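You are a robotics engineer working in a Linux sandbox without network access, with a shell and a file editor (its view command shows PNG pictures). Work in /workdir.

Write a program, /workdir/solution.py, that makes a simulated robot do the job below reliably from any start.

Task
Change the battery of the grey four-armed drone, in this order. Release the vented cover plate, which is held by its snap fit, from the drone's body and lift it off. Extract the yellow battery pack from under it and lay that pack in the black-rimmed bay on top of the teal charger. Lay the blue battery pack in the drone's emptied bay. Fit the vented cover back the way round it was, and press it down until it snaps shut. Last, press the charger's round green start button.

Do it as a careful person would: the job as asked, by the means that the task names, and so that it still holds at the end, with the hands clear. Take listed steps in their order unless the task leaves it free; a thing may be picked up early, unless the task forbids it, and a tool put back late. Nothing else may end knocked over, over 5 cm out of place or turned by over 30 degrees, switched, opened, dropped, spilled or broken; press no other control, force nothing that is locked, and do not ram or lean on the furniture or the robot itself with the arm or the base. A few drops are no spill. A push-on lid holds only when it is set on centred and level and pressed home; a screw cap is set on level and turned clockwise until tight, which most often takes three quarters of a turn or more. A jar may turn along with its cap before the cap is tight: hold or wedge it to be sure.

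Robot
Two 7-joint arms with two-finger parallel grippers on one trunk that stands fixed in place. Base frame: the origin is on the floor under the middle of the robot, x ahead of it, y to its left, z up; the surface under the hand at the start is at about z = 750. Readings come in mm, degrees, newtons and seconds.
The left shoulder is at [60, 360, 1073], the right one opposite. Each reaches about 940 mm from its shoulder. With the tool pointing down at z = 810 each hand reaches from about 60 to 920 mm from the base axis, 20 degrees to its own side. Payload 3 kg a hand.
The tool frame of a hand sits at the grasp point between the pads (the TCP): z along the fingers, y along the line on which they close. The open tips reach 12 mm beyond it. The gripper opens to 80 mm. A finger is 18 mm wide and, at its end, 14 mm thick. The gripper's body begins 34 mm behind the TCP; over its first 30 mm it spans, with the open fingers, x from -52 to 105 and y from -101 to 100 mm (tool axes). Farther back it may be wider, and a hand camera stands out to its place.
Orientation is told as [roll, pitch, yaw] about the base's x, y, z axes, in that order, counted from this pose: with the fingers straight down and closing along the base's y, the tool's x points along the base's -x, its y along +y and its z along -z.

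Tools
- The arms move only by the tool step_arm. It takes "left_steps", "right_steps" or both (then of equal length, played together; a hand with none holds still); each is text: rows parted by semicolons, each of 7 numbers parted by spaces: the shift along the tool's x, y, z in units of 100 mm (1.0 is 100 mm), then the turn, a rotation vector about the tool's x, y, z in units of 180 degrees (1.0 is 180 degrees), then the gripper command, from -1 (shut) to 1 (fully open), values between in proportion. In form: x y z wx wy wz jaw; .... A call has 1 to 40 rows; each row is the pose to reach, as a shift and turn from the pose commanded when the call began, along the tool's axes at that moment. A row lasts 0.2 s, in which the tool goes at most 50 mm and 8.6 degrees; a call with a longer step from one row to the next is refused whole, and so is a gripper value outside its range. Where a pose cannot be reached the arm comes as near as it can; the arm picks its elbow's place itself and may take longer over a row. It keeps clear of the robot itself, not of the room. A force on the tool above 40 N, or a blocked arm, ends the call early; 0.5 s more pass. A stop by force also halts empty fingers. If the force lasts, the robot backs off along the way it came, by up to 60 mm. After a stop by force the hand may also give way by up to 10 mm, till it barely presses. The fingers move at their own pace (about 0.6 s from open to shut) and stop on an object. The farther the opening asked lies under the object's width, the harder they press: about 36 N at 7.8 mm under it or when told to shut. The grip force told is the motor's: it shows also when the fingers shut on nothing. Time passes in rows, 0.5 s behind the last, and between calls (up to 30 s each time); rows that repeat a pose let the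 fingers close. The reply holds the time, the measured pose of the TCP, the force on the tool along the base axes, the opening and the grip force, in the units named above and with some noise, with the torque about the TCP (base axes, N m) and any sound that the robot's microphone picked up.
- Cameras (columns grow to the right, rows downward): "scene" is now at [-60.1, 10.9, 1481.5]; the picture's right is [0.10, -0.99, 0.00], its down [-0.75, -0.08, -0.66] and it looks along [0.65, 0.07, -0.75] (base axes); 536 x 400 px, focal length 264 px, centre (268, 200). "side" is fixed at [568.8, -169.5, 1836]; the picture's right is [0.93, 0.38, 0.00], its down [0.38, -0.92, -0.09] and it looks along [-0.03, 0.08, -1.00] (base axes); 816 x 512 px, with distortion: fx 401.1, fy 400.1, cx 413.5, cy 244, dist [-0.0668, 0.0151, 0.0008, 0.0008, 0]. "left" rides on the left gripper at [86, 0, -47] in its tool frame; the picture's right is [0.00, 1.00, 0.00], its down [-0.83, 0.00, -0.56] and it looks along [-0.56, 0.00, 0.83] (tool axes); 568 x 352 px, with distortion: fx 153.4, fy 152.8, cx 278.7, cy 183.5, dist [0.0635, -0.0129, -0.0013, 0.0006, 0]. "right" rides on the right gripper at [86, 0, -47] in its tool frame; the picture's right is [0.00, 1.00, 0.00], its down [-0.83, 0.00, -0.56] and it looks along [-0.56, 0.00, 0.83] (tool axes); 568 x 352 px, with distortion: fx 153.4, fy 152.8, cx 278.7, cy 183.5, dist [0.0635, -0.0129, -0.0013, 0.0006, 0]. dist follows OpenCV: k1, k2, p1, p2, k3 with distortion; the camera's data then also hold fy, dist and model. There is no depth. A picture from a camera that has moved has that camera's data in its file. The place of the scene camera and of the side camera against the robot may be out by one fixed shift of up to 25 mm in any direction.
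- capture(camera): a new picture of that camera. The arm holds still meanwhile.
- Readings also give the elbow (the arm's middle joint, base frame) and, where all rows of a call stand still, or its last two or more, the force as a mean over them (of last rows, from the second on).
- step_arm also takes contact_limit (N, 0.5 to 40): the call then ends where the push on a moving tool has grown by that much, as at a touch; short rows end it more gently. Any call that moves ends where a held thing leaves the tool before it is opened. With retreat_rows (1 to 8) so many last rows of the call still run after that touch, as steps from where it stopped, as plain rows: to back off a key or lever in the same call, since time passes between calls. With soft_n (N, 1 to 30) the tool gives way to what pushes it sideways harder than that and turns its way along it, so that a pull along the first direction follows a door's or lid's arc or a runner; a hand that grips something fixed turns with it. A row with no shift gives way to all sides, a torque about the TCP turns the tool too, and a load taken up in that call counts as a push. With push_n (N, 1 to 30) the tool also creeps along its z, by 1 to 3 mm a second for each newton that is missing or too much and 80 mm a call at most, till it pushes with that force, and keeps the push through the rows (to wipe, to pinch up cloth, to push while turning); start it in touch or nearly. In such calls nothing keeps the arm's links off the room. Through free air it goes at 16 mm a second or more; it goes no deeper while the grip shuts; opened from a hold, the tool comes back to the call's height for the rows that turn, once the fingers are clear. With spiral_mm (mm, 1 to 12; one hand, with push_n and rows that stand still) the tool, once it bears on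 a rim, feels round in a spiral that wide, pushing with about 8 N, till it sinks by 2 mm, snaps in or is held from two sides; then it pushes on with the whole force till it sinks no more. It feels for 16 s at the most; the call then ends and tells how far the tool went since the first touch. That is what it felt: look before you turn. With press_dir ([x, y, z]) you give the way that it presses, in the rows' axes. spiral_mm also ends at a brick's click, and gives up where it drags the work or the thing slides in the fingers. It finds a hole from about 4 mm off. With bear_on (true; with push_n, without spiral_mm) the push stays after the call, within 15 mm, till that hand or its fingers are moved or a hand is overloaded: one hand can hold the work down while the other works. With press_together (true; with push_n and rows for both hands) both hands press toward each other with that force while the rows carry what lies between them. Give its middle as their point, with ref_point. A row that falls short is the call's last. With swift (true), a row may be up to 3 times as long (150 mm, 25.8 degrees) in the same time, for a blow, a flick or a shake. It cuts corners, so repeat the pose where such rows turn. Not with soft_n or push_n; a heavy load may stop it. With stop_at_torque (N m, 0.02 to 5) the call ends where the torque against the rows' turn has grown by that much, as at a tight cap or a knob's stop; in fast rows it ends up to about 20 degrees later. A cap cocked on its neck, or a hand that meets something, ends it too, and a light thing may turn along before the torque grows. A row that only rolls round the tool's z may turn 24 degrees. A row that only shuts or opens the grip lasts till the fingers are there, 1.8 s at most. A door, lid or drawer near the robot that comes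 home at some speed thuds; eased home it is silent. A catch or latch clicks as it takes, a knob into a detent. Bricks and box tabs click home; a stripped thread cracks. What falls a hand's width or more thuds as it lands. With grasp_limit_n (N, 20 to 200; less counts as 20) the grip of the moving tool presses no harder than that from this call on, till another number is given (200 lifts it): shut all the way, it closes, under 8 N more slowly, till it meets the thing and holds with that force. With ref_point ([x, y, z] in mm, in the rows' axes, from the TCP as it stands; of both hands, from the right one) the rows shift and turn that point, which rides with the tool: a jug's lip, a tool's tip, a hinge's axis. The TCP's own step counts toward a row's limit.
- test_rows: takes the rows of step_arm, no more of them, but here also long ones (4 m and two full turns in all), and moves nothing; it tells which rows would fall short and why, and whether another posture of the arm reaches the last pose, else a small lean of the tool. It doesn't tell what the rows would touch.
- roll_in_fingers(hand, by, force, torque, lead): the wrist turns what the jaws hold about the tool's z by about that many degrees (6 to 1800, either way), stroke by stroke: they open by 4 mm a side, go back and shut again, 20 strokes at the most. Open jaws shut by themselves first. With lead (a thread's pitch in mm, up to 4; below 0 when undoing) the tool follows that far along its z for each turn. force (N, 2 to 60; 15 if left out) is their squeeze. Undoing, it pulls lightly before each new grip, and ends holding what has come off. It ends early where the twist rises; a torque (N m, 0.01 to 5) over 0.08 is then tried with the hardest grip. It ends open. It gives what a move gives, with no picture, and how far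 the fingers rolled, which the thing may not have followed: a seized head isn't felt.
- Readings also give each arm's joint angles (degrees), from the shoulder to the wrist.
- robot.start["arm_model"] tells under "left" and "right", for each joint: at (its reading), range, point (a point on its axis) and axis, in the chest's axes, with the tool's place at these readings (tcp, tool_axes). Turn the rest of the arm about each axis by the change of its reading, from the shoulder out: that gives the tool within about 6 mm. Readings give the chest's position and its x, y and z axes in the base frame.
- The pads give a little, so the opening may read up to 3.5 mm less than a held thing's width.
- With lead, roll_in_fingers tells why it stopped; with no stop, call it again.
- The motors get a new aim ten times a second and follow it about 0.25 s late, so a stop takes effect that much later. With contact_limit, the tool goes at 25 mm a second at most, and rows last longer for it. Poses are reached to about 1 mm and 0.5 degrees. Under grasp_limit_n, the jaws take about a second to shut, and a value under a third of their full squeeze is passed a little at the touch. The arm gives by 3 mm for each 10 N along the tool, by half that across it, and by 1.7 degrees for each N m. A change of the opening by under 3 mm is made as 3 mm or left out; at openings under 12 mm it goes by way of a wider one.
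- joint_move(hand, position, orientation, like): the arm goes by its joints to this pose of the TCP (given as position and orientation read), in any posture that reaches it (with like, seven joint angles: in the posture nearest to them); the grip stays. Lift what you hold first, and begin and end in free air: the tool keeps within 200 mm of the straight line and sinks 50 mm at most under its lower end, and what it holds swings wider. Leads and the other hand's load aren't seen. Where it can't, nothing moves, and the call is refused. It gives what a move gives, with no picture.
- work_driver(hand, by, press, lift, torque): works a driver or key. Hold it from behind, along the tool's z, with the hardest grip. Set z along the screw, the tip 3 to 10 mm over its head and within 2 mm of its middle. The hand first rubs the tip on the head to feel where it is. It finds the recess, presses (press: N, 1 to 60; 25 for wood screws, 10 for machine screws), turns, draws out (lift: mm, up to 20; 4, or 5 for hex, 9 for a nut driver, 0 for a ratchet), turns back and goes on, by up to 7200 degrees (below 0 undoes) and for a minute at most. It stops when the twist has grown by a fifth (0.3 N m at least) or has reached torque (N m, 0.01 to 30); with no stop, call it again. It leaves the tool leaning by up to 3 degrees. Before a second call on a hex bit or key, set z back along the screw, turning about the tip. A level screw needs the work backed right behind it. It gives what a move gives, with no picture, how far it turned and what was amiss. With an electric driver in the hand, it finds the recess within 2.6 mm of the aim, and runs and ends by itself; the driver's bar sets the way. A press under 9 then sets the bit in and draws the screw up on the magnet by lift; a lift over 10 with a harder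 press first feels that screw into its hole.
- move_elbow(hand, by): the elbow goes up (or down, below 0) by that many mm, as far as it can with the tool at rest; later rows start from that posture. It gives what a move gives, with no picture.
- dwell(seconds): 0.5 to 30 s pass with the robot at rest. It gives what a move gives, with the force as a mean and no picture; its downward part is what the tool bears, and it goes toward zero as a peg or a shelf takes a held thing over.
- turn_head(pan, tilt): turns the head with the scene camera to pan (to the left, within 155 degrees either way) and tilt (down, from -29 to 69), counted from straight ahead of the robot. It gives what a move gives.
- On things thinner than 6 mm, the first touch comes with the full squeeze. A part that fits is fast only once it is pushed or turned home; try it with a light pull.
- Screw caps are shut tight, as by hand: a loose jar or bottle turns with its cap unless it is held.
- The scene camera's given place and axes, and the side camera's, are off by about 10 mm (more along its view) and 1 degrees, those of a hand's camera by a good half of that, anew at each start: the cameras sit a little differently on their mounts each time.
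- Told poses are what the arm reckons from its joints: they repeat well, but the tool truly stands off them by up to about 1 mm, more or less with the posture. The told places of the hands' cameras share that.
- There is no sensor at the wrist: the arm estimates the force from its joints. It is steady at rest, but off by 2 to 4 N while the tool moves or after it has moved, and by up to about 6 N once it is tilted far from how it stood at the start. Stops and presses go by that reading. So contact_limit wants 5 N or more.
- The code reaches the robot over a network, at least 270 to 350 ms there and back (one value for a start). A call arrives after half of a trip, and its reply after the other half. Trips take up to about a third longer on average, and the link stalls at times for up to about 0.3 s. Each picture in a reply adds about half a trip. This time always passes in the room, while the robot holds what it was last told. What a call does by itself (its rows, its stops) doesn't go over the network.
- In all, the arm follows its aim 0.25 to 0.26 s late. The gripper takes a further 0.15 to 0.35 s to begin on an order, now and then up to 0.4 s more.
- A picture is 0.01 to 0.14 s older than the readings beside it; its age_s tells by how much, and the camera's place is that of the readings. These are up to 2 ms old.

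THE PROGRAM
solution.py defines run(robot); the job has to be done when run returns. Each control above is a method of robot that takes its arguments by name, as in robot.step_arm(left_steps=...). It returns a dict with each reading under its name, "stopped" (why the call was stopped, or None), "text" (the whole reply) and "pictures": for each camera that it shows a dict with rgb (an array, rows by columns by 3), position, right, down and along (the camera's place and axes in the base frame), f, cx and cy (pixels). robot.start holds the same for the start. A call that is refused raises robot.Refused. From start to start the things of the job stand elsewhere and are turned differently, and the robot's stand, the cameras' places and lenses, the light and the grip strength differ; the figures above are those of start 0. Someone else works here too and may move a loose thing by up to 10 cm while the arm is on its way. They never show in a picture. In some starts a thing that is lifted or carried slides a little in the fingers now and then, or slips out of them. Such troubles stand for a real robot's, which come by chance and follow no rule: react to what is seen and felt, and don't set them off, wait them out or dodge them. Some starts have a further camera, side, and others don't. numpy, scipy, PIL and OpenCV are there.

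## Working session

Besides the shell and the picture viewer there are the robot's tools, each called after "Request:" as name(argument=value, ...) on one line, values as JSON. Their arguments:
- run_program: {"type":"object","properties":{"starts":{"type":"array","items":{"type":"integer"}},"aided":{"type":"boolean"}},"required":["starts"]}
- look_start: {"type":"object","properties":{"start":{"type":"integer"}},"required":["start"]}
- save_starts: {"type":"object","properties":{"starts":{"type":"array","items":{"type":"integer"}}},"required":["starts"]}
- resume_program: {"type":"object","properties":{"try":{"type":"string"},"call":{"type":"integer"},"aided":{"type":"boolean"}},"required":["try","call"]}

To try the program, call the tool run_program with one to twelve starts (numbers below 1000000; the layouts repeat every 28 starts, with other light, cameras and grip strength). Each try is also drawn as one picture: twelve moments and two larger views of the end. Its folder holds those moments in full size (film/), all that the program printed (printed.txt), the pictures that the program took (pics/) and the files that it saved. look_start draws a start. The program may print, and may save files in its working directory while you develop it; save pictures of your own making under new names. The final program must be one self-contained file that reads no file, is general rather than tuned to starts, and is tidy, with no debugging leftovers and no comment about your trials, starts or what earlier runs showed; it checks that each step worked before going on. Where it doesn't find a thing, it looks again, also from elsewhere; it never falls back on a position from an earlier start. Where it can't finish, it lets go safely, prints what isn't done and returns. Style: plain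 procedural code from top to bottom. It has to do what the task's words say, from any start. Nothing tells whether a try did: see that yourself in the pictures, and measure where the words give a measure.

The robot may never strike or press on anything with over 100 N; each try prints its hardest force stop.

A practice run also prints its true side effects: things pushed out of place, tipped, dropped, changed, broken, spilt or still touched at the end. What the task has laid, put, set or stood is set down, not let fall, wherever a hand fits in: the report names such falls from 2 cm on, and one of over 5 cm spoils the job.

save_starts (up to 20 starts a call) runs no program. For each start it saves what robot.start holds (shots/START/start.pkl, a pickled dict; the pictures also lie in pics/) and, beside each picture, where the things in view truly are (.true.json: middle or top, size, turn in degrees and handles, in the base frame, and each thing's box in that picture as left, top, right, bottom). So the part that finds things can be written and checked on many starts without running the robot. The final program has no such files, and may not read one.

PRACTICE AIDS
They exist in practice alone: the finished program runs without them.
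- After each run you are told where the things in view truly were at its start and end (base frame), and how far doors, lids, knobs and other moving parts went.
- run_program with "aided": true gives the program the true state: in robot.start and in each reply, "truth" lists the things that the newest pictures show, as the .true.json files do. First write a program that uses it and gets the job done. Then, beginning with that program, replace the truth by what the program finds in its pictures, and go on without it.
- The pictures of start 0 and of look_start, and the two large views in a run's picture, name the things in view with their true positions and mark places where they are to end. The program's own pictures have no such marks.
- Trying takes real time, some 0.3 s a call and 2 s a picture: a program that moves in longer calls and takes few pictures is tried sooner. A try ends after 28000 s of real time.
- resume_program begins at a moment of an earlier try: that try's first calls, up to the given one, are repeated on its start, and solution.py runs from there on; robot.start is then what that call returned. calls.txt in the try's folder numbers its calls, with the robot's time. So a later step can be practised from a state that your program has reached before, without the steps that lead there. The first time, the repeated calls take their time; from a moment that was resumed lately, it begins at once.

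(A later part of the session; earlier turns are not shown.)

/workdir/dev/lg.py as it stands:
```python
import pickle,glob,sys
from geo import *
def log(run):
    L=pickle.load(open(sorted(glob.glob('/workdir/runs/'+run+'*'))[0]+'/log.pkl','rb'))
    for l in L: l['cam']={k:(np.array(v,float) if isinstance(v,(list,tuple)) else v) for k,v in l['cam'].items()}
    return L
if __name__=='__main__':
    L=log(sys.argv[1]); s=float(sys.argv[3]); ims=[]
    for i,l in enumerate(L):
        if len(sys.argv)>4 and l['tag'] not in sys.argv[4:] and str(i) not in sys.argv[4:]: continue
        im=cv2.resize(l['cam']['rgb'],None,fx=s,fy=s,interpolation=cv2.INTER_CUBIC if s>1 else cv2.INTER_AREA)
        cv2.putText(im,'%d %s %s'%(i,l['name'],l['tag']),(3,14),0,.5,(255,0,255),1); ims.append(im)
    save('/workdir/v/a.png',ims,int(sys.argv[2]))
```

```bash
cd /workdir; cat dev/p0.py dev/p1.py
```

```text
"""Changes the drone's battery: cover off, yellow pack into the charger, blue pack in, cover on, start button.

Poses are 4 x 4 matrices in mm. A hand's pose is the identity with its fingers straight down; its camera then
sits on its -x side. Things are found by matching the edges of their shapes in the pictures.
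"""
import re
from contextlib import suppress

import cv2
import numpy as np
from scipy.interpolate import CubicSpline
from scipy.optimize import least_squares
from scipy.spatial.transform import Rotation

TABLE = 750.0
CLEAR = TABLE + 82
UP = np.array([0.0, 0.0, 1.0])
DOWN = np.diag([-1.0, 1.0, -1.0])
SHOULDER = {"left": np.array([60.0, 360.0]), "right": np.array([60.0, -360.0])}
state = {}


class Setback(Exception):
    """Something didn't work out; the step may be tried again."""


# ---------------------------------------------------------------- geometry

def turn(degrees):
    return Rotation.from_rotvec(degrees, degrees=True).as_matrix()


def pose(position, yaw=0.0, pitch=0.0):
    T = np.eye(4)
    T[:3, :3] = turn([0, 0, yaw]) @ turn([0, pitch, 0])
    T[:3, 3] = position
    return T


def shifted(T, x):
    """T after a shift x[:3] and a turn x[3:6] (degrees) in its own axes."""
    step = np.eye(4)
    step[:3, :3], step[:3, 3] = turn(x[3:6]), x[:3]
    return T @ step


def raised(T, mm):
    return pose(UP * mm) @ T


def at_height(T, z):
    return raised(T, z - T[2, 3])


def seen_from(A, B):
    return np.linalg.inv(A) @ B


def yaw_of(T):
    return np.degrees(np.arctan2(T[1, 0] - T[0, 1], T[0, 0] + T[1, 1]))


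def tilt_of(T):
    return np.degrees(np.arccos(min(T[2, 2], 1.0)))


def levelled(T):
    return pose(T[:3, 3], yaw_of(T))


def near(A, B, mm, degrees):
    change = seen_from(A, B)
    return np.linalg.norm(change[:3, 3]) < mm and np.degrees(Rotation.from_matrix(change[:3, :3]).magnitude()) < degrees


# ---------------------------------------------------------------- shapes
# The drone and its cover share a frame: the origin on the cover's top over the middle of the bay, x toward the
# narrow end. The charger's origin is the middle of its bay's floor, a pack's the middle of its label; x points to +.

GREY, TEAL, GOLD, GREEN = (1, 1, 1), (0.2, 1, 1), (1, 0.6, -0.1), (0.2, 1, -0.4)
SLOTS = [
    (-42.5, -16.6, 7.2), (-43.2, -10.4, 7.2), (-44.0, -4.1, 7.3), (-44.7, 2.3, 7.3), (-45.0, 8.7, 6.9), (-44.8, 15.2, 6.0),
    (-44.2, 21.7, 4.6), (-21.1, -30.1, 7.1), (-21.7, -24.1, 7.1), (-22.5, -18.1, 7.1), (-23.4, -11.9, 7.1), (-24.0, -5.8, 7.1),
    (-24.6, 0.5, 7.1), (-25.4, 6.8, 7.1), (-26.3, 13.2, 7.1), (-27.0, 19.7, 7.1), (-27.7, 26.3, 7.1), (-28.4, 32.9, 7.1),
    (-2.4, -24.8, 7.0), (-3.3, -18.9, 7.0), (-3.9, -12.8, 7.0), (-4.7, -6.7, 7.0), (-5.5, -0.6, 7.0), (-6.2, 5.7, 7.0),
    (-7.0, 12.1, 7.0), (-7.7, 18.4, 7.0), (-8.5, 24.9, 7.0), (15.9, -25.3, 5.1), (15.5, -19.7, 6.9), (14.8, -13.8, 6.9),
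    (14.3, -7.8, 6.9), (13.6, -1.8, 6.9), (12.8, 4.2, 6.9), (12.0, 10.4, 6.9), (11.4, 16.6, 6.9), (10.7, 23.0, 6.9),
    (33.8, -20.5, 6.8), (33.1, -14.6, 6.8), (32.5, -8.7, 6.8), (31.8, -2.6, 6.8), (31.0, 3.5, 6.8), (30.3, 9.7, 6.8),
    (29.6, 16.0, 6.8), (49.4, -21.3, 4.0), (49.6, -15.5, 5.3), (49.5, -9.6, 5.7), (49.0, -3.6, 6.0), (48.5, 2.4, 6.3),
    (48.1, 8.6, 6.4), (47.5, 14.8, 6.4),
]
RIM = [
    (63.0, 0.0), (61.0, 22.0), (57.1, 30.1), (47.0, 33.6), (22.0, 31.9), (0.0, 35.1), (-18.1, 41.6), (-36.0, 47.9),
    (-46.5, 43.4), (-60.7, 27.4), (-65.2, 0.0), (-60.6, -31.0), (-47.2, -47.9), (-32.0, -54.9), (-14.9, -47.6),
    (3.4, -38.6), (25.0, -33.5), (50.0, -32.7), (60.3, -28.3), (63.4, -18.0),
]
CUPS = [(63.7, 128.5, -19.8), (76.0, -125.6, -19.9), (-110.7, 118.1, 6.8), (-98.8, -132.1, 6.4)]
ROOTS = [(40, 38, -27), (41, -38, -27), (-50, 45, -14), (-47, -52, -14)]
BUTTON = (76.0, -66.0, 5.0)


def edges(line, z, colour=GREY, spacing=3.0):
    """Edge points along a polyline: place, direction to its left, and the change of colour that way."""
    line = np.array(line, float)
    run = np.r_[0, np.cumsum(np.linalg.norm(np.diff(line, axis=0), axis=1))]
    count = max(1, round(run[-1] / spacing))
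    at = (np.arange(count) + 0.5) * run[-1] / count
    back, here, ahead = (np.stack([np.interp(at + d, run, c) for c in line.T], 1) for d in (-0.1, 0, 0.1))
    along = (ahead - back) / np.linalg.norm(ahead - back, axis=1)[:, None]
    colour = np.tile(np.array(colour) / np.linalg.norm(colour), (count, 1))
    return np.c_[here, np.full(count, z), -along[:, 1], along[:, 0], np.zeros(count), colour]


def box(x0, x1, y0, y1):
    return [(x0, y0), (x1, y0), (x1, y1), (x0, y1), (x0, y0)]


def ring(x, y, radius):
    angles = np.radians(np.arange(0, 361, 5))
    return np.c_[x + radius * np.cos(angles), y + radius * np.sin(angles)]


def loop(points, inset=0.0):
    """A smooth closed line through the points, moved to its left by inset."""
    points = np.array(points + points[:1], float)
    run = np.r_[0, np.cumsum(np.linalg.norm(np.diff(points, axis=0), axis=1))]
    curve, at = CubicSpline(run, points, bc_type="periodic"), np.linspace(0, run[-1], 400)
    along = curve(at, 1) / np.linalg.norm(curve(at, 1), axis=1)[:, None]
    return curve(at) + inset * along[:, ::-1] * [-1, 1]


def slot_edges(x, y, half):
    lines = [[(1.5 - half, 1.15), (half - 1.5, 1.15)], [(half, 0.3), (half, -0.3)]]
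    return np.vstack([edges(side * np.array(line) @ turn([0, 0, 3.45])[:2, :2] + (x, y), 0, spacing=4) for line in lines for side in (1, -1)])


def arm_edges(root, cup):
    along = np.subtract(cup, root)[:2]
    along = along / np.linalg.norm(along)
    ends, aside = np.array([root[:2], cup[:2] - 20 * along]), 6 * along[::-1] * (1, -1)
    return np.vstack([edges(ends + aside, root[2], spacing=6), edges(ends[::-1] - aside, root[2], spacing=6)])


def pack_edges(wrap, stripe, half):
    ends = [edges([(26.6, -2), (26.6, 12)], 0, wrap, 1), edges([(-26.6, 12), (-26.6, -2)], 0, wrap, 1),
            edges([(-26.6, -4), (-26.6, -10)], 0, GREY, 1), edges([(26.6, -10), (26.6, -4)], 0, GREY, 1)]
    sides = [edges([(25, half), (-25, half)], 0, wrap, 2), edges([(-25, -half), (25, -half)], 0, wrap, 3),
             edges([(25, -3.2), (-25, -3.2)], 0, stripe, 2), edges([(-25, -10.7), (25, -10.7)], 0, stripe, 3)]
    return np.vstack(ends + sides)


VENTS = np.vstack([slot_edges(*slot) for slot in SLOTS])
BRIM = edges(loop(RIM, -2), -15, spacing=4)
RINGS = np.vstack([edges(line, z, spacing=5) for x, y, z in CUPS for line in (ring(x, y, 16.2), ring(x, y, 14.4)[::-1])])
CLOSED = np.vstack([VENTS, RINGS])
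DRONE = np.vstack([BRIM, *map(arm_edges, ROOTS, CUPS), *(edges(ring(x, y, 17), z, spacing=8) for x, y, z in CUPS)])
TUB = np.vstack([
    edges(loop(RIM, -0.9), -17, spacing=4), edges(loop(RIM, 0.9)[::-1], -17, spacing=4),
    edges(box(-39.7, 39.7, -17.7, 17.7), -23.7), edges(box(-37, 37, -15, 15)[::-1], -23.7), RINGS,
])
DISPLAY = edges(box(-41, 41, -55, -30)[::-1], 1, TEAL)
CASE = np.vstack([DISPLAY, edges(box(-49, 99, -90, 28), 0, (-0.3, 1, 1), 6)])
PANEL = np.vstack([
    DISPLAY, edges(ring(*BUTTON[:2], 8), BUTTON[2], GREEN), edges([(-49, -20), (-49, -90), (99, -90), (99, 20)], 0, TEAL, 6),
    *(edges(box(x - 3.2, x + 3.2, -6.3, 6.3), 0.3, GOLD, 2) for x in (-28, 28)),
])
LABELS = {"yellow pack": pack_edges((1, 0.8, 0), (0, 0.2, 1), 12.4), "blue pack": pack_edges((0, 0.3, 1), (1, 0.8, 0.3), 13.1)}


# ---------------------------------------------------------------- pictures

def view_of(picture):
    axes = np.array([picture["right"], picture["down"], picture["along"]], float).T
    told = pose(picture["position"])
    told[:3, :3] = Rotation.from_matrix(axes).as_matrix()
    dist = picture.get("dist")
    return {"told": told, "mount": np.zeros(6), "image": cv2.GaussianBlur(picture["rgb"].astype(np.float32), (0, 0), 0.6),
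            "f": np.array([picture["f"], picture.get("fy") or picture["f"]]), "centre": np.array([picture["cx"], picture["cy"]]),
            "dist": np.zeros(5) if dist is None else np.array(dist, float)}


def camera_pose(view):
    return shifted(view["told"], view["mount"])


def project(view, T, points):
    M = seen_from(camera_pose(view), T)
    p = points @ M[:3, :3].T + M[:3, 3]
    depth = np.maximum(p[..., 2], np.hypot(p[..., 0], p[..., 1]) / 2.4 + 1e-6)
    x, y = p[..., 0] / depth, p[..., 1] / depth
    k1, k2, p1, p2, k3 = view["dist"]
    r2 = x * x + y * y
    g = 1 + r2 * (k1 + r2 * (k2 + r2 * k3))
    bent = np.stack([x * g + 2 * p1 * x * y + p2 * (r2 + 2 * x * x), y * g + p1 * (r2 + 2 * y * y) + 2 * p2 * x * y], -1)
    return np.where((depth > p[..., 2])[..., None], -99, bent * view["f"] + view["centre"])


def sample(view, pixels):
    x, y = pixels[..., 0].astype(np.float32), pixels[..., 1].astype(np.float32)
    height, width = view["image"].shape[:2]
    inside = (x > 2) & (x < width - 3) & (y > 2) & (y < height - 3)
    return cv2.remap(view["image"], x, y, cv2.INTER_CUBIC, borderMode=cv2.BORDER_REPLICATE), inside


def plane_image(view, T, half, cell):
    """The picture laid on the x-y plane of T: columns follow x, rows follow y."""
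    x, y = np.meshgrid(*(np.arange(-n, n + 1) * cell for n in np.round(np.ones(2) * half / cell)))
    return sample(view, project(view, T, np.stack([x, y, 0 * x], -1)))


def search(model, view, T, reach, yaws, scales=(1.0,), cell=1.0):
    """The best distinct matches of the model within reach of T in its plane, each as (score, pose)."""
    level = model[:, 2].mean()
    T, places = T @ pose(UP * level), model[:, :3] - UP * level
    eye = seen_from(T, camera_pose(view))[:3, 3]
    lean = np.hypot(*eye[:2]) / abs(eye[2])
    radius = int(max(scales) * (np.hypot(places[:, 0], places[:, 1]) + abs(places[:, 2]) * lean).max() * 1.1 / cell) + 3
    image, inside = plane_image(view, T, np.add(reach, radius * cell), cell)
    image = cv2.GaussianBlur(image, (0, 0), 0.7)
    slopes = [cv2.Sobel(image, -1, dx, 1 - dx) / 8 for dx in (1, 0)]
    size = np.sqrt(sum((g * g).sum(2) for g in slopes)) + 1.0 + 0.02 * image.max(2)
    slopes = [cv2.GaussianBlur(g * (inside / size)[..., None], (0, 0), 0.6) for g in slopes]
    matches = []
    for scale in scales:
        for yaw in yaws:
            points, normals = places @ turn([0, 0, yaw]).T * scale, model[:, 3:6] @ turn([0, 0, yaw]).T
            flat = eye[:2] + (points[:, :2] - eye[:2]) * eye[2] / (eye[2] - points[:, 2:])
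            col, row = np.clip(np.round(flat / cell).astype(int) + radius, 0, 2 * radius).T
            score = 0
            for axis in (0, 1):
                stencil = np.zeros((2 * radius + 1, 2 * radius + 1, 3), np.float32)
                np.add.at(stencil, (row, col), normals[:, axis, None] * model[:, 6:] / len(model))
                score = score + cv2.matchTemplate(slopes[axis], stencil, cv2.TM_CCORR)
            for _ in range(2):
                _, value, _, spot = cv2.minMaxLoc(score)
                cv2.circle(score, spot, 4, -1, -1)
                place = np.r_[(np.array(spot) - np.array(score.shape[::-1]) // 2) * cell, 0]
                matches.append((value, T @ pose(eye + (place - eye) / scale - UP * level, yaw)))
    best = []
    for value, found in sorted(matches, key=lambda match: -match[0]):
        spots = project(view, found, model[::9, :3])
        if len(best) < 3 and all(np.linalg.norm(spots - other, axis=1).mean() > 4 for _, _, other in best):
            best.append((value, found, spots))
    return [match[:2] for match in best]


def measure(model, view, T, reach):
    """For each model point the nearest clear edge of its kind: pixel, direction across it, and whether one was found."""
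    at = project(view, T, model[:, :3])
    along = project(view, T, model[:, :3] + 0.5 * np.cross(model[:, 3:6], UP)) - at
    along /= np.linalg.norm(along, axis=1)[:, None] + 1e-9
    step = project(view, T, model[:, :3] + 0.5 * model[:, 3:6]) - at
    across = along[:, ::-1] * [1, -1]
    across *= np.sign((across * step).sum(1))[:, None]
    limit = np.clip(2 * reach * (across * step).sum(1), 1.5, 14)[:, None]
    offsets = np.arange(-30, 31) * 0.5
    strip = at[:, None] + offsets[:, None] * across[:, None]
    profile = sum(sample(view, strip + side * along[:, None])[0] for side in (-1, 0, 1)) / 3
    slope = np.gradient(profile, 0.5, axis=1)
    strength = (slope * model[:, None, 6:]).sum(2)
    peak = (strength >= np.roll(strength, 1, 1)) & (strength > np.roll(strength, -1, 1)) & (abs(offsets) <= limit)
    peak &= (strength > 0.6 * np.linalg.norm(slope, axis=2)) & (strength > 2 + 0.02 * profile.max(2))
    merit = np.sqrt(np.where(peak, strength, 0)) * np.exp(-((offsets / limit) ** 2))
    k, n = np.clip(merit.argmax(1), 1, len(offsets) - 2), np.arange(len(model))
    a, b, c = strength[n, k - 1], strength[n, k], strength[n, k + 1]
    offset = offsets[k] + 0.25 * np.clip((a - c) / np.minimum(a - 2 * b + c, -1e-6), -1, 1)
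    found = (merit.max(1) > 0) & sample(view, at[None])[1][0]
    return at + offset[:, None] * across, across, found


def misses(model, view, T, seen, bloom):
    pixels, across, found = seen
    return (((project(view, T, model[:, :3]) - pixels) * across).sum(1) - bloom)[found]


def fit(model, view, T, slack):
    """Refines the pose T on the edges in the view, as (share of edges that agree, pose).

    slack tells how far each of its six values may be off; the seventh unknown is how much bright areas bloom."""
    x = np.zeros(7)
    for reach in (3, 2, 1, 1):
        seen = measure(model, view, shifted(T, x), reach)

        def errors(x):
            miss = misses(model, view, shifted(T, x), seen, x[6]) / (0.3 + 0.2 * reach)
            return np.r_[0.5 * np.sign(miss) * np.sqrt(np.log1p(miss**2)), x / [*slack, 0.5]]

        x = least_squares(errors, x, method="lm", max_nfev=150).x
    T = shifted(T, x)
    return (abs(misses(model, view, T, measure(model, view, T, 1), x[6])) < 0.8).sum() / len(model), T


def find(model, view, T, slack, reach, yaws=(0,), scales=(1.0,), cell=1.0):
    return max((fit(model, view, found, slack) for _, found in search(model, view, T, reach, yaws, scales, cell)), key=lambda f: f[0])


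def calibrate(model, views, poses, height):
    """The camera's true seat on its hand, the model's pose and the miss left, from views fitted one by one."""
    seen = [measure(model, view, T, 1.5) for view, T in zip(views, poses)]

    def errors(x):
        T = shifted(poses[0], x)
        miss = [misses(model, {**view, "mount": x[7:]}, T, s, x[6]) for view, s in zip(views, seen)]
        return np.r_[*miss, np.degrees(T[:2, 2]) / 0.2, (T[2, 3] - height) / 5, x[6], x[7:] / [8, 8, 15, 0.6, 0.6, 0.6]]

    x = least_squares(errors, np.r_[np.zeros(7), views[0]["mount"]], method="lm").x
    result = least_squares(errors, x, loss="cauchy", f_scale=0.5)
    return result.x[7:], shifted(poses[0], result.x), np.median(abs(result.fun))


def teal_spot(view, T, reach):
    """Middle of the largest teal patch within reach of T in its plane, and how teal it is."""
    image, inside = plane_image(view, T, reach, 4)
    image = np.maximum(image, 0) * inside[..., None]
    teal = (image[..., 1:].min(2) - image[..., 0]) / (image.max(2) + 30)
    _, value, _, spot = cv2.minMaxLoc(cv2.blur(np.clip(teal, 0, 0.25), (31, 31)))
    return value, T @ pose([*(np.array(spot) - np.array(teal.shape[::-1]) // 2) * 4, 0])
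```

```bash
cd /workdir; cat dev/p2.py
```

```text
def look(camera):
    view = view_of(state["robot"].capture(camera=camera)["pictures"][camera])
    return {**view, "mount": state["mount"][camera]}


# ---------------------------------------------------------------- arms

def hand_pose(hand):
    T = pose(state["reading"][hand + "_position"])
    T[:3, :3] = Rotation.from_euler("xyz", state["reading"][hand + "_orientation"], degrees=True).as_matrix()
    return T


def bearing_of(hand, T):
    dx, dy = T[:2, 3] - SHOULDER[hand]
    return np.degrees(np.arctan2(dy, dx))


def wrist_twist(hand, T):
    """How far the wrist is turned from the middle of its range at this pose."""
    return (yaw_of(T) - bearing_of(hand, T) - (55 if hand == "right" else -55) + 180) % 360 - 180


def wrist_yaw(hand, T):
    return wrist_twist(hand, T) + bearing_of(hand, T) + (55 if hand == "right" else -55)


def rows_through(hand, goals, step):
    here = last = hand_pose(hand)
    to_tool = DOWN @ here[:3, :3].T
    rows = []
    for goal in goals:
        ends = []
        for T in (last, goal):
            yaw = wrist_yaw(hand, T)
            ends.append(np.r_[T[:3, 3], yaw, Rotation.from_matrix(turn([0, 0, -yaw]) @ T[:3, :3]).as_rotvec(degrees=True)])
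        change = ends[1] - ends[0]
        count = int(max(np.linalg.norm(change[:3]) / step, np.linalg.norm(change[3:]) / 7.5)) + 1
        for x in np.linspace(ends[0], ends[1], count + 1)[1:]:
            spin = Rotation.from_matrix(to_tool @ turn([0, 0, x[3]]) @ turn(x[4:]) @ DOWN).as_rotvec()
            rows.append([*to_tool @ (x[:3] - here[:3, 3]) / 100, *spin / np.pi])
        last = goal
    return rows


def steps_of(hand, rows):
    jaw = state["jaw"][hand] / 40 - 1
    return {hand + "_steps": "; ".join(" ".join("%.5f" % value for value in [*row, jaw]) for row in rows[:40])}


def take_reply(hand, reply):
    """Keeps the readings and what the sounds tell, and notices a load that has left a hand."""
    state["reading"] = reply
    for sound in re.findall("pop|snap|click", str(reply.get("heard"))):
        if sound == "click":
            state["clicked"] = True
        else:
            state["latched"] = sound == "snap"
    for side, (name, grasped) in list(state["load"].items()):
        if reply[side + "_opening"] < 12:
            del state["load"][side]
            state["known"][name] = at_height(levelled(hand_pose(side) @ grasped), state["table"] + 20)
            if side == hand:
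                raise Setback(f"the {name} slipped out of the fingers")


def play(hand, rows, **options):
    take_reply(hand, state["robot"].step_arm(**steps_of(hand, rows), **options))
    return state["reading"]["stopped"]


def jaws(hand, opening):
    if opening > 0:
        state["load"].pop(hand, None)
    state["jaw"][hand] = opening
    play(hand, [[0] * 6] * 4)
    return state["reading"][hand + "_opening"]


def move(hand, *goals, step=40, **options):
    """Moves through the goals. With a contact_limit it tells whether a touch ended the move."""
    for goal in goals:
        for _ in range(4):
            rows = rows_through(hand, [goal], step)
            stopped = play(hand, rows, **options)
            if stopped and "left the tool" in stopped:
                play(hand, [[0] * 6] * 4)
            elif stopped and "contact_limit" in options:
                return True
            elif stopped:
                raise Setback(f"the {hand} arm was stopped: {stopped}")
            elif len(rows) <= 40:
                break
        if not near(hand_pose(hand), goal, 8, 4):
            raise Setback(f"the {hand} arm can't reach that far")
    return False


def settle(hand, goal):
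    """Moves to the goal and takes up what is left of the way."""
    move(hand, goal, step=20)
    if not near(hand_pose(hand), goal, 0.5, 0.3):
        move(hand, goal)


def rise(hand, z=CLEAR):
    if hand_pose(hand)[2, 3] < z - 3:
        move(hand, at_height(hand_pose(hand), z), step=15)


def drawn_in(hand, goal):
    """The goal, brought nearer to the shoulder if it would stretch the arm."""
    out = goal[:2, 3] - SHOULDER[hand]
    return pose([*out * min(0, 775 / np.linalg.norm(out) - 1), 0]) @ goal


def in_reach(hand, goal):
    return "every row is in reach" in state["robot"].test_rows(**steps_of(hand, rows_through(hand, [goal], 45)))["text"]


def swing(hand, goal):
    """Goes by the joints, in the usual posture if that can be had."""
    bearing = bearing_of(hand, goal)
    roll = (bearing - wrist_yaw(hand, goal)) * (1 if hand == "right" else -1)
    usual = [float(angle) for angle in (bearing, 10, 0, 150, 0, 25, np.clip(roll, -200, 110))]
    angles = Rotation.from_matrix(goal[:3, :3]).as_euler("xyz", degrees=True)
    for options in ({"like": usual}, {}):
        try:
            reply = state["robot"].joint_move(hand=hand, position=goal[:3, 3].tolist(), orientation=angles.tolist(), **options)
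        except state["robot"].Refused:
            continue
        take_reply(hand, reply)
        if near(hand_pose(hand), goal, 8, 4):
            return
    raise Setback(f"the {hand} arm finds no way there")


def travel(hand, goal):
    """Goes to the goal over the top of the things on the table."""
    rise(hand)
    over = at_height(goal, max(goal[2, 3], CLEAR))
    twisted = abs(state["reading"][hand + "_joint angles"][4]) > 110
    if (not twisted or near(hand_pose(hand), over, 80, 30)) and in_reach(hand, over):
        move(hand, over, step=30 if hand in state["load"] else 45)
    else:
        swing(hand, over)
    if goal[2, 3] < CLEAR - 1:
        move(hand, goal, step=15)
```

```bash
cd /workdir; cat dev/p3.py
```

```text
# ---------------------------------------------------------------- finding things

FLAT = [5, 5, 1, 0.2, 0.2, 3]
FREE = [8, 8, 8, 12, 12, 8]
ANY_YAW = range(0, 360, 6)
REST = {"left": pose([420, 430, TABLE + 250]), "right": pose([440, -260, TABLE + 190], 0, 18)}
LOOKOUTS = {
    "left": [pose([430, y, TABLE + 190], -40, 18) for y in (380, 150)],
    "right": [pose([x, y, TABLE + 190], yaw, 18) for x, y, yaw in ((440, -260, 0), (440, 20, 40), (500, -400, 0))],
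}


def spot(name, view):
    """A rough pose of the thing from a picture of the whole table, or None."""
    if name == "charger":
        score, T = teal_spot(view, pose([650, -100, TABLE + 30]), (350, 550))
        return T @ pose([0, 0, 0], -90) @ pose([-25, 31, 0]) if score > 0.1 else None
    if name in LABELS:
        score, T = search(LABELS[name], view, pose([400, -150, TABLE + 20]), (230, 380), range(0, 360, 10), cell=2)[0]
        return T if score > 0.6 else None
    shape, z = (BRIM, TABLE + 25) if name == "cover" else (DRONE, TABLE + 54)
    score, T = search(shape, view, pose([420, 100, z]), (200, 380), range(0, 360, 5), cell=3 if name == "cover" else 4)[0]
    return T if score > 0.4 else None


def guesses(name, hand):
    """Where to look for a thing: where it was last seen, then wherever the head or the hand sights it."""
    if name in state["known"]:
        yield state["known"][name]
    T = spot(name, look("scene"))
    if T is not None:
        yield T
    for lookout in LOOKOUTS[hand]:
        travel(hand, lookout)
        for camera in (hand, "scene"):
            T = spot(name, look(camera))
            if T is not None:
                yield T


def recognise_flat(fine, coarse, least, view, guess):
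    agree, T = find(fine, view, guess, FLAT, 12, (-3, 0, 3))
    if agree < least:
        rough = search(coarse, view, guess, 130, ANY_YAW, cell=2)[0][1]
        agree, T = find(fine, view, rough, FLAT, 10, (-4, -2, 0, 2, 4))
    return agree / least, T


def in_drone(pack):
    return near(pack, state["known"]["drone"] @ pose([0, 0, -28]), 15, 360)


def recognise_pack(label, view, guess):
    agree, T = find(label, view, guess, FREE, 10, (-6, 0, 6))
    for scales in ([1.0], np.geomspace(0.7, 1.5, 8)):
        if agree < 0.75:
            agree, T = max((agree, T), find(label, view, levelled(guess), FREE, 120, range(0, 360, 8), scales), key=lambda f: f[0])
    for z in state["table"] + np.array([23 if in_drone(T) else 20, 50]):
        if abs(T[2, 3] - z) < 6 and tilt_of(T) < 6:
            eye = camera_pose(view)[:3, 3]
            place = eye + (T[:3, 3] - eye) * (z - eye[2]) / (T[2, 3] - eye[2])
            T = fit(label, view, pose(place, yaw_of(T)), [5, 5, 0.05, 0.05, 0.05, 3])[1]
    return agree / 0.7, T


def recognise_cover(view, guess):
    agree, T = find(VENTS, view, guess, FREE, 12, (-3, 0, 3), np.geomspace(0.88, 1.06, 7))
    for roll, pitch in ((0, 0), (0, -18), (0, 18), (-18, 0), (18, 0)):
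        if agree < 0.75:
            leaning = shifted(levelled(guess), [0, 0, 0, roll, pitch, 0])
            for _, rough in search(np.vstack([BRIM, VENTS[::4]]), view, leaning, 110, range(0, 360, 8), np.geomspace(0.7, 1.3, 6), 2)[:1]:
                found = find(VENTS, view, rough, FREE, 14, (-6, -3, 0, 3, 6), np.geomspace(0.9, 1.1, 7))
                agree, T = max((agree, T), found, key=lambda f: f[0])
    return agree / 0.6, T


def recognise(name, view, guess):
    """The thing's pose in a close view, and how sure that is: from 1 on it can be trusted."""
    if name in LABELS:
        return recognise_pack(LABELS[name], view, guess)
    if name == "cover":
        return recognise_cover(view, guess)
    if name == "charger":
        return recognise_flat(PANEL, CASE, 0.45, view, guess)
    return recognise_flat(TUB, DRONE, 0.5, view, guess)


def locate(name, hand, vantage):
    """Looks at a thing from vantage(its pose) till it is seen well from there; returns its pose and that view."""
    for guess in guesses(name, hand):
        doubts = 0
        for _ in range(6):
            aside = pose([(0, 0, 0), (25, 0, 10), (-20, 25, 0)][doubts])
            travel(hand, drawn_in(hand, vantage(guess) @ aside))
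            view = look(hand)
            sure, T = recognise(name, view, guess)
            if sure >= 1 and near(T, guess, 25, 12):
                state["known"][name] = T
                return T, view
            doubts += int(sure < 1)
            if sure < 0.5 or doubts > 2:
                break
            guess = T if sure > 0.75 else guess
    raise Setback(f"the {name} is nowhere to be seen")


# ---------------------------------------------------------------- the drone and its cover

BRIM_GRIP = pose([28, -2, -6], 1.5)
CUP_GRIP = pose([64.5, 130.5, -28], 245, -20)
PARKED = pose([-225, -30, 34])
STUDIES = {
    "right": [(0, 0, 160), (0, 30, 130), (85, 0, 95), (170, 0, 95)],
    "left": [(0, 0, 160), (0, 30, 130), (-175, 0, 95), (-100, 0, 90)],
}


def aimed_at(T, yaw, pitch, distance):
    """The hand's pose whose camera looks at T's origin from that distance."""
    hand = pose([0, 0, 0], yaw, pitch)
    sight = np.array([-86, 0, 47]) + distance * np.array([np.sin(np.radians(22)), 0, -np.cos(np.radians(22))])
    return pose(T[:3, 3] - hand[:3, :3] @ sight, yaw, pitch)


def study_drone(hand, guess):
    """Looks at the closed drone from several sides, which also tells how the camera sits on the hand."""
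    views, poses, mount, T = [], [], np.zeros(6), guess
    for angles in STUDIES[hand]:
        travel(hand, aimed_at(T, *angles))
        view = {**look(hand), "mount": mount}
        if not views:
            T = search(DRONE, view, T, 130, range(0, 360, 4), (0.9, 1, 1.1), 3)[0][1]
        agree, seen = find(VENTS, view, T, [5, 5, 5, 2, 2, 3], 14, (-4, -2, 0, 2, 4), np.geomspace(0.88, 1.12, 9))
        if agree < 0.7:
            return None
        views.append(view)
        poses.append(fit(CLOSED, view, seen, [1] * 6)[1])
        mount, T, miss = calibrate(CLOSED, views, poses, TABLE + 54)
        if miss > 0.4:
            return None
    state["mount"][hand] = mount
    return levelled(T)


def beside(drone):
    """Where the right hand waits while the left one works over the drone."""
    return pose(drone[:3, 3] + [70, -320, 70], 100)


def find_drone():
    travel("left", REST["left"])
    for guess in guesses("drone", "right"):
        drone = study_drone("right", guess)
        if drone is not None:
            break
    else:
        raise Setback("the drone is nowhere to be seen")
    state["known"]["drone"], state["table"] = drone, drone[2, 3] - 54
    travel("right", beside(drone))
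    cover = study_drone("left", drone)
    if cover is None or not near(cover, drone, 4, 2):
        raise Setback("the two hands don't see the drone in the same place")
    state["known"]["cover"], state["link"] = cover, seen_from(drone, cover)


def over_cover(cover):
    return at_height(levelled(cover @ BRIM_GRIP), max(cover[2, 3] + 32, CLEAR))


def grip_cover(cover):
    """Takes the cover by its brim, with the fingertips above the drone's body."""
    grip = cover @ BRIM_GRIP
    settle("left", grip @ pose([0, 0, 18]))
    for _ in range(3):
        move("left", grip, step=4, contact_limit=7)
        width = jaws("left", 0)
        if 66 < width < 71.5:
            state["load"]["left"] = ("cover", seen_from(hand_pose("left"), cover))
            return
        jaws("left", 80)
        if not 55 < width < 76:
            break
        grip = grip @ pose([0, 0, 1.3 if width > 70 else -1.3])
    raise Setback("the fingers missed the cover's brim")


def release_cover():
    """The right hand holds the drone by one of its arms while the left one pulls the cover out of its snap fit."""
    jaws("left", 80)
    cover = levelled(locate("cover", "left", over_cover)[0])
    drone = state["known"]["drone"] = cover @ np.linalg.inv(state["link"])
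    cup = drone @ CUP_GRIP
    jaws("right", 56)
    travel("right", cup @ pose([0, 0, 60]))
    try:
        grip_cover(cover)
        grip = hand_pose("left")
        move("right", cup, step=10, contact_limit=10)
        if not 25 < jaws("right", 0) < 40:
            raise Setback("the fingers missed the drone's arm")
        move("left", raised(grip, 10), step=12)
        if state["latched"]:
            move("left", raised(grip, 1), step=3, contact_limit=8)
            raise Setback("the cover didn't come loose")
    finally:
        if state["latched"]:
            jaws("left", 80)
        jaws("right", 56)
        move("right", hand_pose("right") @ pose([0, 0, 70]), beside(drone))


def hold_cover():
    if state["latched"]:
        release_cover()
    elif "left" not in state["load"]:
        jaws("left", 80)
        grip_cover(locate("cover", "left", over_cover)[0])


def take_cover_off():
    hold_cover()
    parked = state["known"]["drone"] @ PARKED @ BRIM_GRIP
    rise("left", parked[2, 3])
    move("left", parked, step=25)


def cover_in_hand():
    hand = hand_pose("left")
    sure, cover = recognise_cover(look("left"), hand @ state["load"]["left"][1])
    if sure < 1:
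        raise Setback("the cover can't be made out in the hand")
    state["load"]["left"] = ("cover", seen_from(hand, cover))
    return state["load"]["left"][1]


def set_cover_on(seat):
    rise("left")
    move("left", raised(seat @ BRIM_GRIP, 34), step=25)
    for _ in range(3):
        grip = seat @ np.linalg.inv(cover_in_hand())
        if near(hand_pose("left"), raised(grip, 12), 1.5, 1):
            break
        settle("left", raised(grip, 12))
    move("left", raised(grip, -2), step=2, contact_limit=6)
    jaws("left", 80)
    state["known"]["cover"] = seat


def fit_cover():
    if not state["latched"]:
        take_cover_off()
        drone, _ = locate("drone", "right", lambda T: T @ pose([-25, 0, 41], 180))
        travel("right", beside(drone))
        set_cover_on(drone @ state["link"])
    cover, _ = locate("cover", "left", over_cover)
    if not state["latched"] and not near(cover, state["known"]["drone"] @ state["link"], 4, 4):
        raise Setback("the cover doesn't lie square on the drone")
    jaws("left", 0)
    for force in (12, 22):
        settle("left", levelled(cover) @ pose([0, 0, 20]))
        move("left", levelled(cover) @ pose([0, 0, 2]), step=2, contact_limit=force)
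        rise("left")
        if state["latched"]:
            return travel("left", REST["left"])
    raise Setback("the cover didn't snap shut")


# ---------------------------------------------------------------- the packs and the button

def pack_grip(pack):
    """With the camera over the pack's + end, unless the wrist can't turn that far."""
    grip = levelled(pack) @ pose([0, 0, 1.2], 180)
    return grip if abs(wrist_twist("right", grip)) < 135 else grip @ pose([0, 0, 0], 180)


def over_pack(pack):
    return at_height(pack_grip(pack), max(pack[2, 3] + 40, CLEAR))


def pick_pack(name):
    jaws("right", 46)
    pack, _ = locate(name, "right", over_pack)
    grip = pack_grip(pack)
    move("right", raised(grip, 28), step=15)
    sure, seen = recognise(name, look("right"), pack)
    if sure < 1 or not near(seen, pack, 5, 5):
        raise Setback(f"the {name} isn't where it was a moment ago")
    grip = seen_from(levelled(pack), grip)
    settle("right", raised(levelled(seen) @ grip, 22))
    move("right", levelled(seen) @ grip, step=6, contact_limit=7)
    if not 22 < jaws("right", 0) < 29:
        jaws("right", 40)
        raise Setback(f"the fingers missed the {name}")
    state["load"]["right"] = (name, seen_from(hand_pose("right"), seen))
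    rise("right")


def pack_in_hand(view):
    """The pack's pose in the hand. Its distance from the camera is too unsure to tell a small lengthwise slide."""
    name, grasped = state["load"]["right"]
    hand = hand_pose("right")
    agree, pack = find(LABELS[name], view, hand @ grasped, [5, 1, 5, 1, 10, 1], 14, (0,), np.geomspace(0.72, 1.08, 9))
    if agree < 0.5:
        return grasped
    held = seen_from(hand, pack)
    ray = held[:3, 3] - seen_from(hand, camera_pose(view))[:3, 3]
    if abs(grasped[0, 3] - held[0, 3]) < 4.5:
        held[:3, 3] += ray * (grasped[0, 3] - held[0, 3]) / ray[0]
    return held


def gate():
    """The free lane in front of the charger."""
    return at_height(state["known"]["charger"] @ pose([-40, -400, 0], 180), CLEAR)


def over_bay(place, T, reversed_pack):
    if place == "charger":
        return T @ (pose([10, -30, 75]) if reversed_pack else pose([-40, -30, 75], 180))
    return T @ (pose([25, 0, 41]) if reversed_pack else pose([-25, 0, 41], 180))


def lay_pack(name, place, seat, rim, opening):
    """Lays the held pack into the bay, + to +. seat and rim are the heights of the seated label and of the bay's rim."""
    reversed_pack = state["load"]["right"][1][0, 0] > 0
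    bay, view = locate(place, "right", lambda T: over_bay(place, T, reversed_pack))
    entry = bay @ pose([0, 0, rim + 20])
    move("right", raised(entry @ np.linalg.inv(pack_in_hand(view)), 22), step=15)
    view = look("right")
    sure, seen = recognise(place, view, bay)
    if sure >= 1 and not near(seen, bay, 4, 2):
        raise Setback(f"the {place} isn't where it was a moment ago")
    held = pack_in_hand(view)
    for x, y in ((0, 0), (2.5, 0), (-2.5, 0), (0, 2), (0, -2), (5, 0), (-5, 0)):
        grip = entry @ pose([x, y, 0]) @ np.linalg.inv(held)
        settle("right", raised(grip, 7))
        move("right", raised(grip, seat - rim - 24), step=3, contact_limit=6)
        if hand_pose("right")[2, 3] < grip[2, 3] - 4.5:
            break
        move("right", raised(hand_pose("right"), 7), step=10)
    else:
        raise Setback(f"the {name} doesn't go into the bay")
    jaws("right", opening)
    state["known"][name] = bay @ pose([0, 0, seat])
    rise("right")
    bay, view = locate(place, "right", lambda T: over_bay(place, T, reversed_pack))
    sure, pack = recognise(name, view, bay @ pose([0, 0, seat]))
    if sure < 0.7 or not near(pack, bay @ pose([0, 0, seat]), 7, 7):
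        raise Setback(f"the {name} doesn't lie in the bay")


def find_charger():
    state["known"]["charger"] = next(guesses("charger", "right"), None)
    if state["known"]["charger"] is None:
        del state["known"]["charger"]
        raise Setback("the charger is nowhere to be seen")


def yellow_to_charger():
    if "right" not in state["load"]:
        if "yellow pack" not in state["known"]:
            state["known"]["yellow pack"] = state["known"]["drone"] @ pose([0, 0, -4])
        pick_pack("yellow pack")
    if hand_pose("right")[0, 3] < gate()[0, 3] + 100:
        travel("right", gate())
    lay_pack("yellow pack", "charger", 20, 8, 44)
    travel("right", raised(gate(), 20))


def blue_to_drone():
    if "right" not in state["load"]:
        pick_pack("blue pack")
    drone = state["known"]["drone"]
    if not near(hand_pose("right"), drone, 130, 360):
        travel("right", at_height(pose(drone[:3, 3] + [0, -170, 0], 120), CLEAR))
    lay_pack("blue pack", "drone", -31, -24, 33)


def press_start():
    jaws("right", 0)
    lane = state["known"]["charger"] @ pose([-20, -340, 120], 2)
    if hand_pose("right")[0, 3] < lane[0, 3] + 100:
        travel("right", lane)
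    charger, _ = locate("charger", "right", lambda T: T @ pose([16, -66, 80], 2))
    button = levelled(charger) @ pose(BUTTON, 2)
    move("right", raised(button, 30), step=20)
    settle("right", raised(button, 16))
    state["clicked"], idle = False, state["reading"]["right_force"][2]
    for _ in range(11):
        play("right", [[0, 0, 0.005, 0, 0, 0], [0, 0, 0.01, 0, 0, 0]])
        if state["clicked"] or state["reading"]["right_force"][2] > idle + 15:
            break
    move("right", raised(button, 30), charger @ pose([16, -66, 80], 2), step=20)
    if not state["clicked"]:
        raise Setback("the button didn't click")


def draw_back():
    travel("right", state["known"]["charger"] @ pose([-20, -340, 120], 2))


def let_go():
    """Sets down what the hands hold, if possible where it was taken up, and draws them back."""
    for hand in ("right", "left"):
        try:
            if hand in state["load"]:
                name, grasped = state["load"][hand]
                with suppress(Setback):
                    travel(hand, at_height(levelled(state["known"][name] @ np.linalg.inv(grasped)), CLEAR))
                move(hand, at_height(hand_pose(hand), state["table"] + 10), step=5, contact_limit=7)
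            jaws(hand, min(80, state["reading"][hand + "_opening"] + 12))
            rise(hand, CLEAR + 30)
        except (Setback, state["robot"].Refused) as why:
            print(f"The {hand} hand stays where it is: {why}.")


STEPS = [
    ("find the charger", find_charger),
    ("find the drone", find_drone),
    ("release the cover and lift it off", take_cover_off),
    ("lay the yellow pack in the charger", yellow_to_charger),
    ("lay the blue pack in the drone", blue_to_drone),
    ("snap the cover back on", fit_cover),
    ("press the start button", press_start),
    ("draw the hand back", draw_back),
]


def work(steps):
    for number, (words, step) in enumerate(steps):
        for _ in range(5):
            try:
                step()
                break
            except (Setback, state["robot"].Refused) as why:
                print(f"Trying to {words}: {why}.")
        else:
            let_go()
            print("Not done: " + "; ".join(words for words, _ in steps[number:]) + ".")
            return
    print("The battery is changed and the charger started.")


def run(robot):
    state.update(robot=robot, reading=robot.start, jaw={"left": 80, "right": 80}, load={}, known={}, table=TABLE, latched=True,
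                 mount={camera: np.zeros(6) for camera in ("left", "right", "scene")})
    work(STEPS)
```

```bash
cd /workdir; cat dev/dbg.py dev/res.py dev/dw.py dev/kin.py
```

```text
# ==== DEBUG
import pickle, time
np.set_printoptions(precision=1, suppress=True, linewidth=220)
NOTES=[]; LOG=[]; TRUTH={}; SNAP={}; COUNT=[0]
def _six(T): return np.r_[T[:3,3],Rotation.from_matrix(T[:3,:3]).as_euler('xyz',degrees=True)]
def _fmt(x):
    if isinstance(x,np.ndarray) and x.shape==(4,4): return str(_six(x))
    if isinstance(x,tuple): return ' '.join(_fmt(y) for y in x)
    if isinstance(x,float): return '%.2f'%x
    if isinstance(x,dict) or callable(x) or (isinstance(x,np.ndarray) and x.ndim>1): return ''
    return str(x)
def _wrap(name):
    f=globals()[name]
    def g(*a,**k):
        t=time.time(); r=f(*a,**k); NOTES.append('    %s(%s) -> %s  %.1fs'%(name,_fmt(tuple(x for x in a if isinstance(x,str))),_fmt(r),time.time()-t)); return r
    globals()[name]=g
for _n in ('spot','recognise','study_drone','cover_in_hand','pack_in_hand'): _wrap(_n)
class _Robot:
    def __init__(s,r): s.r=r; s.Refused=r.Refused; s.start=r.start
    def __getattr__(s,n):
        f=getattr(s.r,n)
        def g(**k):
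            COUNT[0]+=1
            try: r=f(**k)
            except s.r.Refused as e: NOTES.append('%d REFUSED %s %s'%(COUNT[0],n,str(e)[:200])); raise
            TRUTH.update({x['name']:x for x in r.get('truth',[])})
            if n=='capture':
                c=k['camera']; LOG.append(dict(tag=str(COUNT[0]),name=c,cam=r['pictures'][c],truth=dict(TRUTH),mount=state['mount'][c],reading={a:b for a,b in state['reading'].items() if a not in('pictures','truth')}))
                NOTES.append('%d capture %s #%d '%(COUNT[0],c,len(LOG)-1)+' '.join('%s%s %s t%s'%(x['name'][:7],x.get('centre',x.get('top')),x.get('yaw'),x.get('tilt')) for x in r.get('truth',[]) if 'pack' in x['name'] or 'cover' in x['name'] or 'drone battery' in x['name']).replace('.0',''))
            elif n=='test_rows':
                if 'every row' not in r['text']: NOTES.append('%d test %s'%(COUNT[0],r['text'][:160]))
            else:
                h=k.get('hand') or ('left' if 'left_steps' in k else 'right')
                NOTES.append('%d %.0fs %s %s %s %s F%s o%.1f j%s %s %s'%(COUNT[0],r['t'],n[:5],h,r[h+'_position'],r[h+'_orientation'],r[h+'_force'],r[h+'_opening'],[int(j) for j in r[h+'_joint angles']],r.get('heard') or '',(r['stopped'] or '')[:70]+(' SHORT' if 'out of reach' in r['text'] else '')))
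            return r
        return g
def _step(words,f):
    def g():
        SNAP[COUNT[0]]=pickle.dumps({k:v for k,v in state.items() if k not in('robot','reading')}); NOTES.append('== %s @%d'%(words,COUNT[0]))
        try: f()
        except Setback as e: NOTES.append('!! %s'%e); raise
    return words,g
STEPS=[_step(*s) for s in STEPS]
_run=run
def run(robot):
    try: _run(_Robot(robot))
    finally:
        open('notes.txt','w').write('\n'.join(NOTES)); pickle.dump(LOG,open('log.pkl','wb')); pickle.dump(SNAP,open('snap.pkl','wb'))
"""res.py run call [exp.py]: builds a solution that resumes with the state saved at that step"""
import pickle,glob,sys,base64,os
S=pickle.load(open(glob.glob('/workdir/runs/'+sys.argv[1])[0]+'/snap.pkl','rb')); print(sorted(S))
call=int(sys.argv[2])
notes=open('/workdir/runs/'+sys.argv[1]+'/notes.txt').read().split('\n')
words=[l[3:].rsplit(' @',1)[0] for l in notes if l.startswith('== ') and l.endswith('@%d'%call)][-1]
src='''
_SAVED=pickle.loads(__import__('base64').b64decode(%r)); COUNT[0]=%d; _WORDS=%r
def tr(tag):
    r=state['robot'].capture(camera='left'); t={x['name']:x for x in r.get('truth',[])}; R=state['reading']
    print(tag,'L',R['left_position'][2],R['left_force'],R['left_opening'],'R',R['right_position'][2],R['right_force'],R['right_opening'],state['sounds'],(R['stopped'] or '')[:16],'|',*[(t[n]['tilt'],t[n]['foot_top_z']) for n in ('drone frame','vented cover') if n in t])
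def experiment():
    work(STEPS[[w for w,_ in STEPS].index(_WORDS):])
def _run(robot):
    state.update(_SAVED,robot=robot,reading=robot.start); experiment()
'''%(base64.b64encode(S[call]),call,words)
open('/workdir/dev/_res.py','w').write(src)
os.system('/workdir/dev/build.sh dbg.py _res.py '+' '.join(sys.argv[3:]))
from sol import *
from lg import log
from geo import save
import pickle,glob,sys
np.set_printoptions(precision=2,suppress=True,linewidth=200)
OUT='/workdir/v/a.png'; _L={}
def V(run,i):
    if run not in _L:
        _L[run]=log(run); t={}
        for l in _L[run]: t={**t,**l['truth']}; l['truth']=t
    l=_L[run][i]; v=view_of(l['cam']); v['l']=l; v['raw']=l['cam']['rgb']; v['mount']=l['mount']; return v
def N(run): V(run,0); return len(_L[run])
def handT(v):
    r=v['l']['reading']; h=v['l']['name']; T=pose(r[h+'_position']); T[:3,:3]=Rotation.from_euler('xyz',r[h+'_orientation'],degrees=True).as_matrix(); return T
def six(E): return np.r_[E[:3,3],Rotation.from_matrix(E[:3,:3]).as_rotvec(degrees=True)]
def overlay(v,model,T,s=2,crop=None,gamma=1,check=True,centre=None):
    im=cv2.resize((255*(v['raw']/255.)**gamma).astype(np.uint8),None,fx=s,fy=s,interpolation=cv2.INTER_CUBIC)
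    if model is not None:
        P=project(v,T,model[:,:3]); px,ac,f=measure(model,v,T,1); ok=f&(abs(((P-px)*ac).sum(1))<1)
        for p,o in zip(P,ok): cv2.circle(im,tuple(((p+.5)*s-.5).round().astype(int)),1,(0,255,0) if o or not check else (255,0,0),-1)
    if crop:
        c=(project(v,T,np.zeros((1,3)))[0] if centre is None else np.array(centre))*s; im=cv2.getRectSubPix(im,crop,tuple(map(float,c)))
    return im
import numpy as np,pickle
from scipy.spatial.transform import Rotation as Rot
from scipy.optimize import least_squares
np.set_printoptions(precision=0,suppress=True,linewidth=200)
M=pickle.load(open('../shots/0/start.pkl','rb'))['arm_model']['right']
at=np.array(M['at']); P=np.array(M['point']); A=np.array(M['axis']); A/=np.linalg.norm(A,axis=1)[:,None]; rg=np.array(M['range'])
def fk(q):
    R=np.eye(3); t=np.zeros(3); pts=[]
    Rs=Rot.from_rotvec(A*np.radians(q-at)[:,None]).as_matrix()
    for i in range(7):
        pts.append(R@P[i]+t+[0,0,1073]); t=t+R@(P[i]-Rs[i]@P[i]); R=R@Rs[i]
    return R@M['tcp']+t+[0,0,1073],R@np.array(M['tool_axes']).T,np.array(pts)
if __name__=='__main__':
  rng=np.random.default_rng(0)
  for r in (120,180,230,285,340):
    for z in (775,830,900):
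        tgt=np.array([60+r*np.cos(.3),-360+r*np.sin(.3),z]); sols=[]
        def f(x):
            q=np.r_[x,0]; p,R,_=fk(q); m=np.minimum(x-rg[:6,0],rg[:6,1]-x)
            return np.r_[p-tgt,(R[:,2]-[0,0,-1])*300,np.maximum(25-m,0)*.02,x[[1,2]]*.001]
        for k in range(8):
            s=least_squares(f,np.r_[rng.uniform(-60,60),rng.uniform(-40,40),rng.uniform(-60,60),160,rng.uniform(-150,150),rng.uniform(-20,60)],bounds=(rg[:6,0],rg[:6,1]),max_nfev=80)
            if np.abs(s.fun[:6]).max()<1: sols.append((s.cost,s.x))
        sols.sort(key=lambda s:s[0]); print(r,z,*[s[1] for s in sols[:3]])
```

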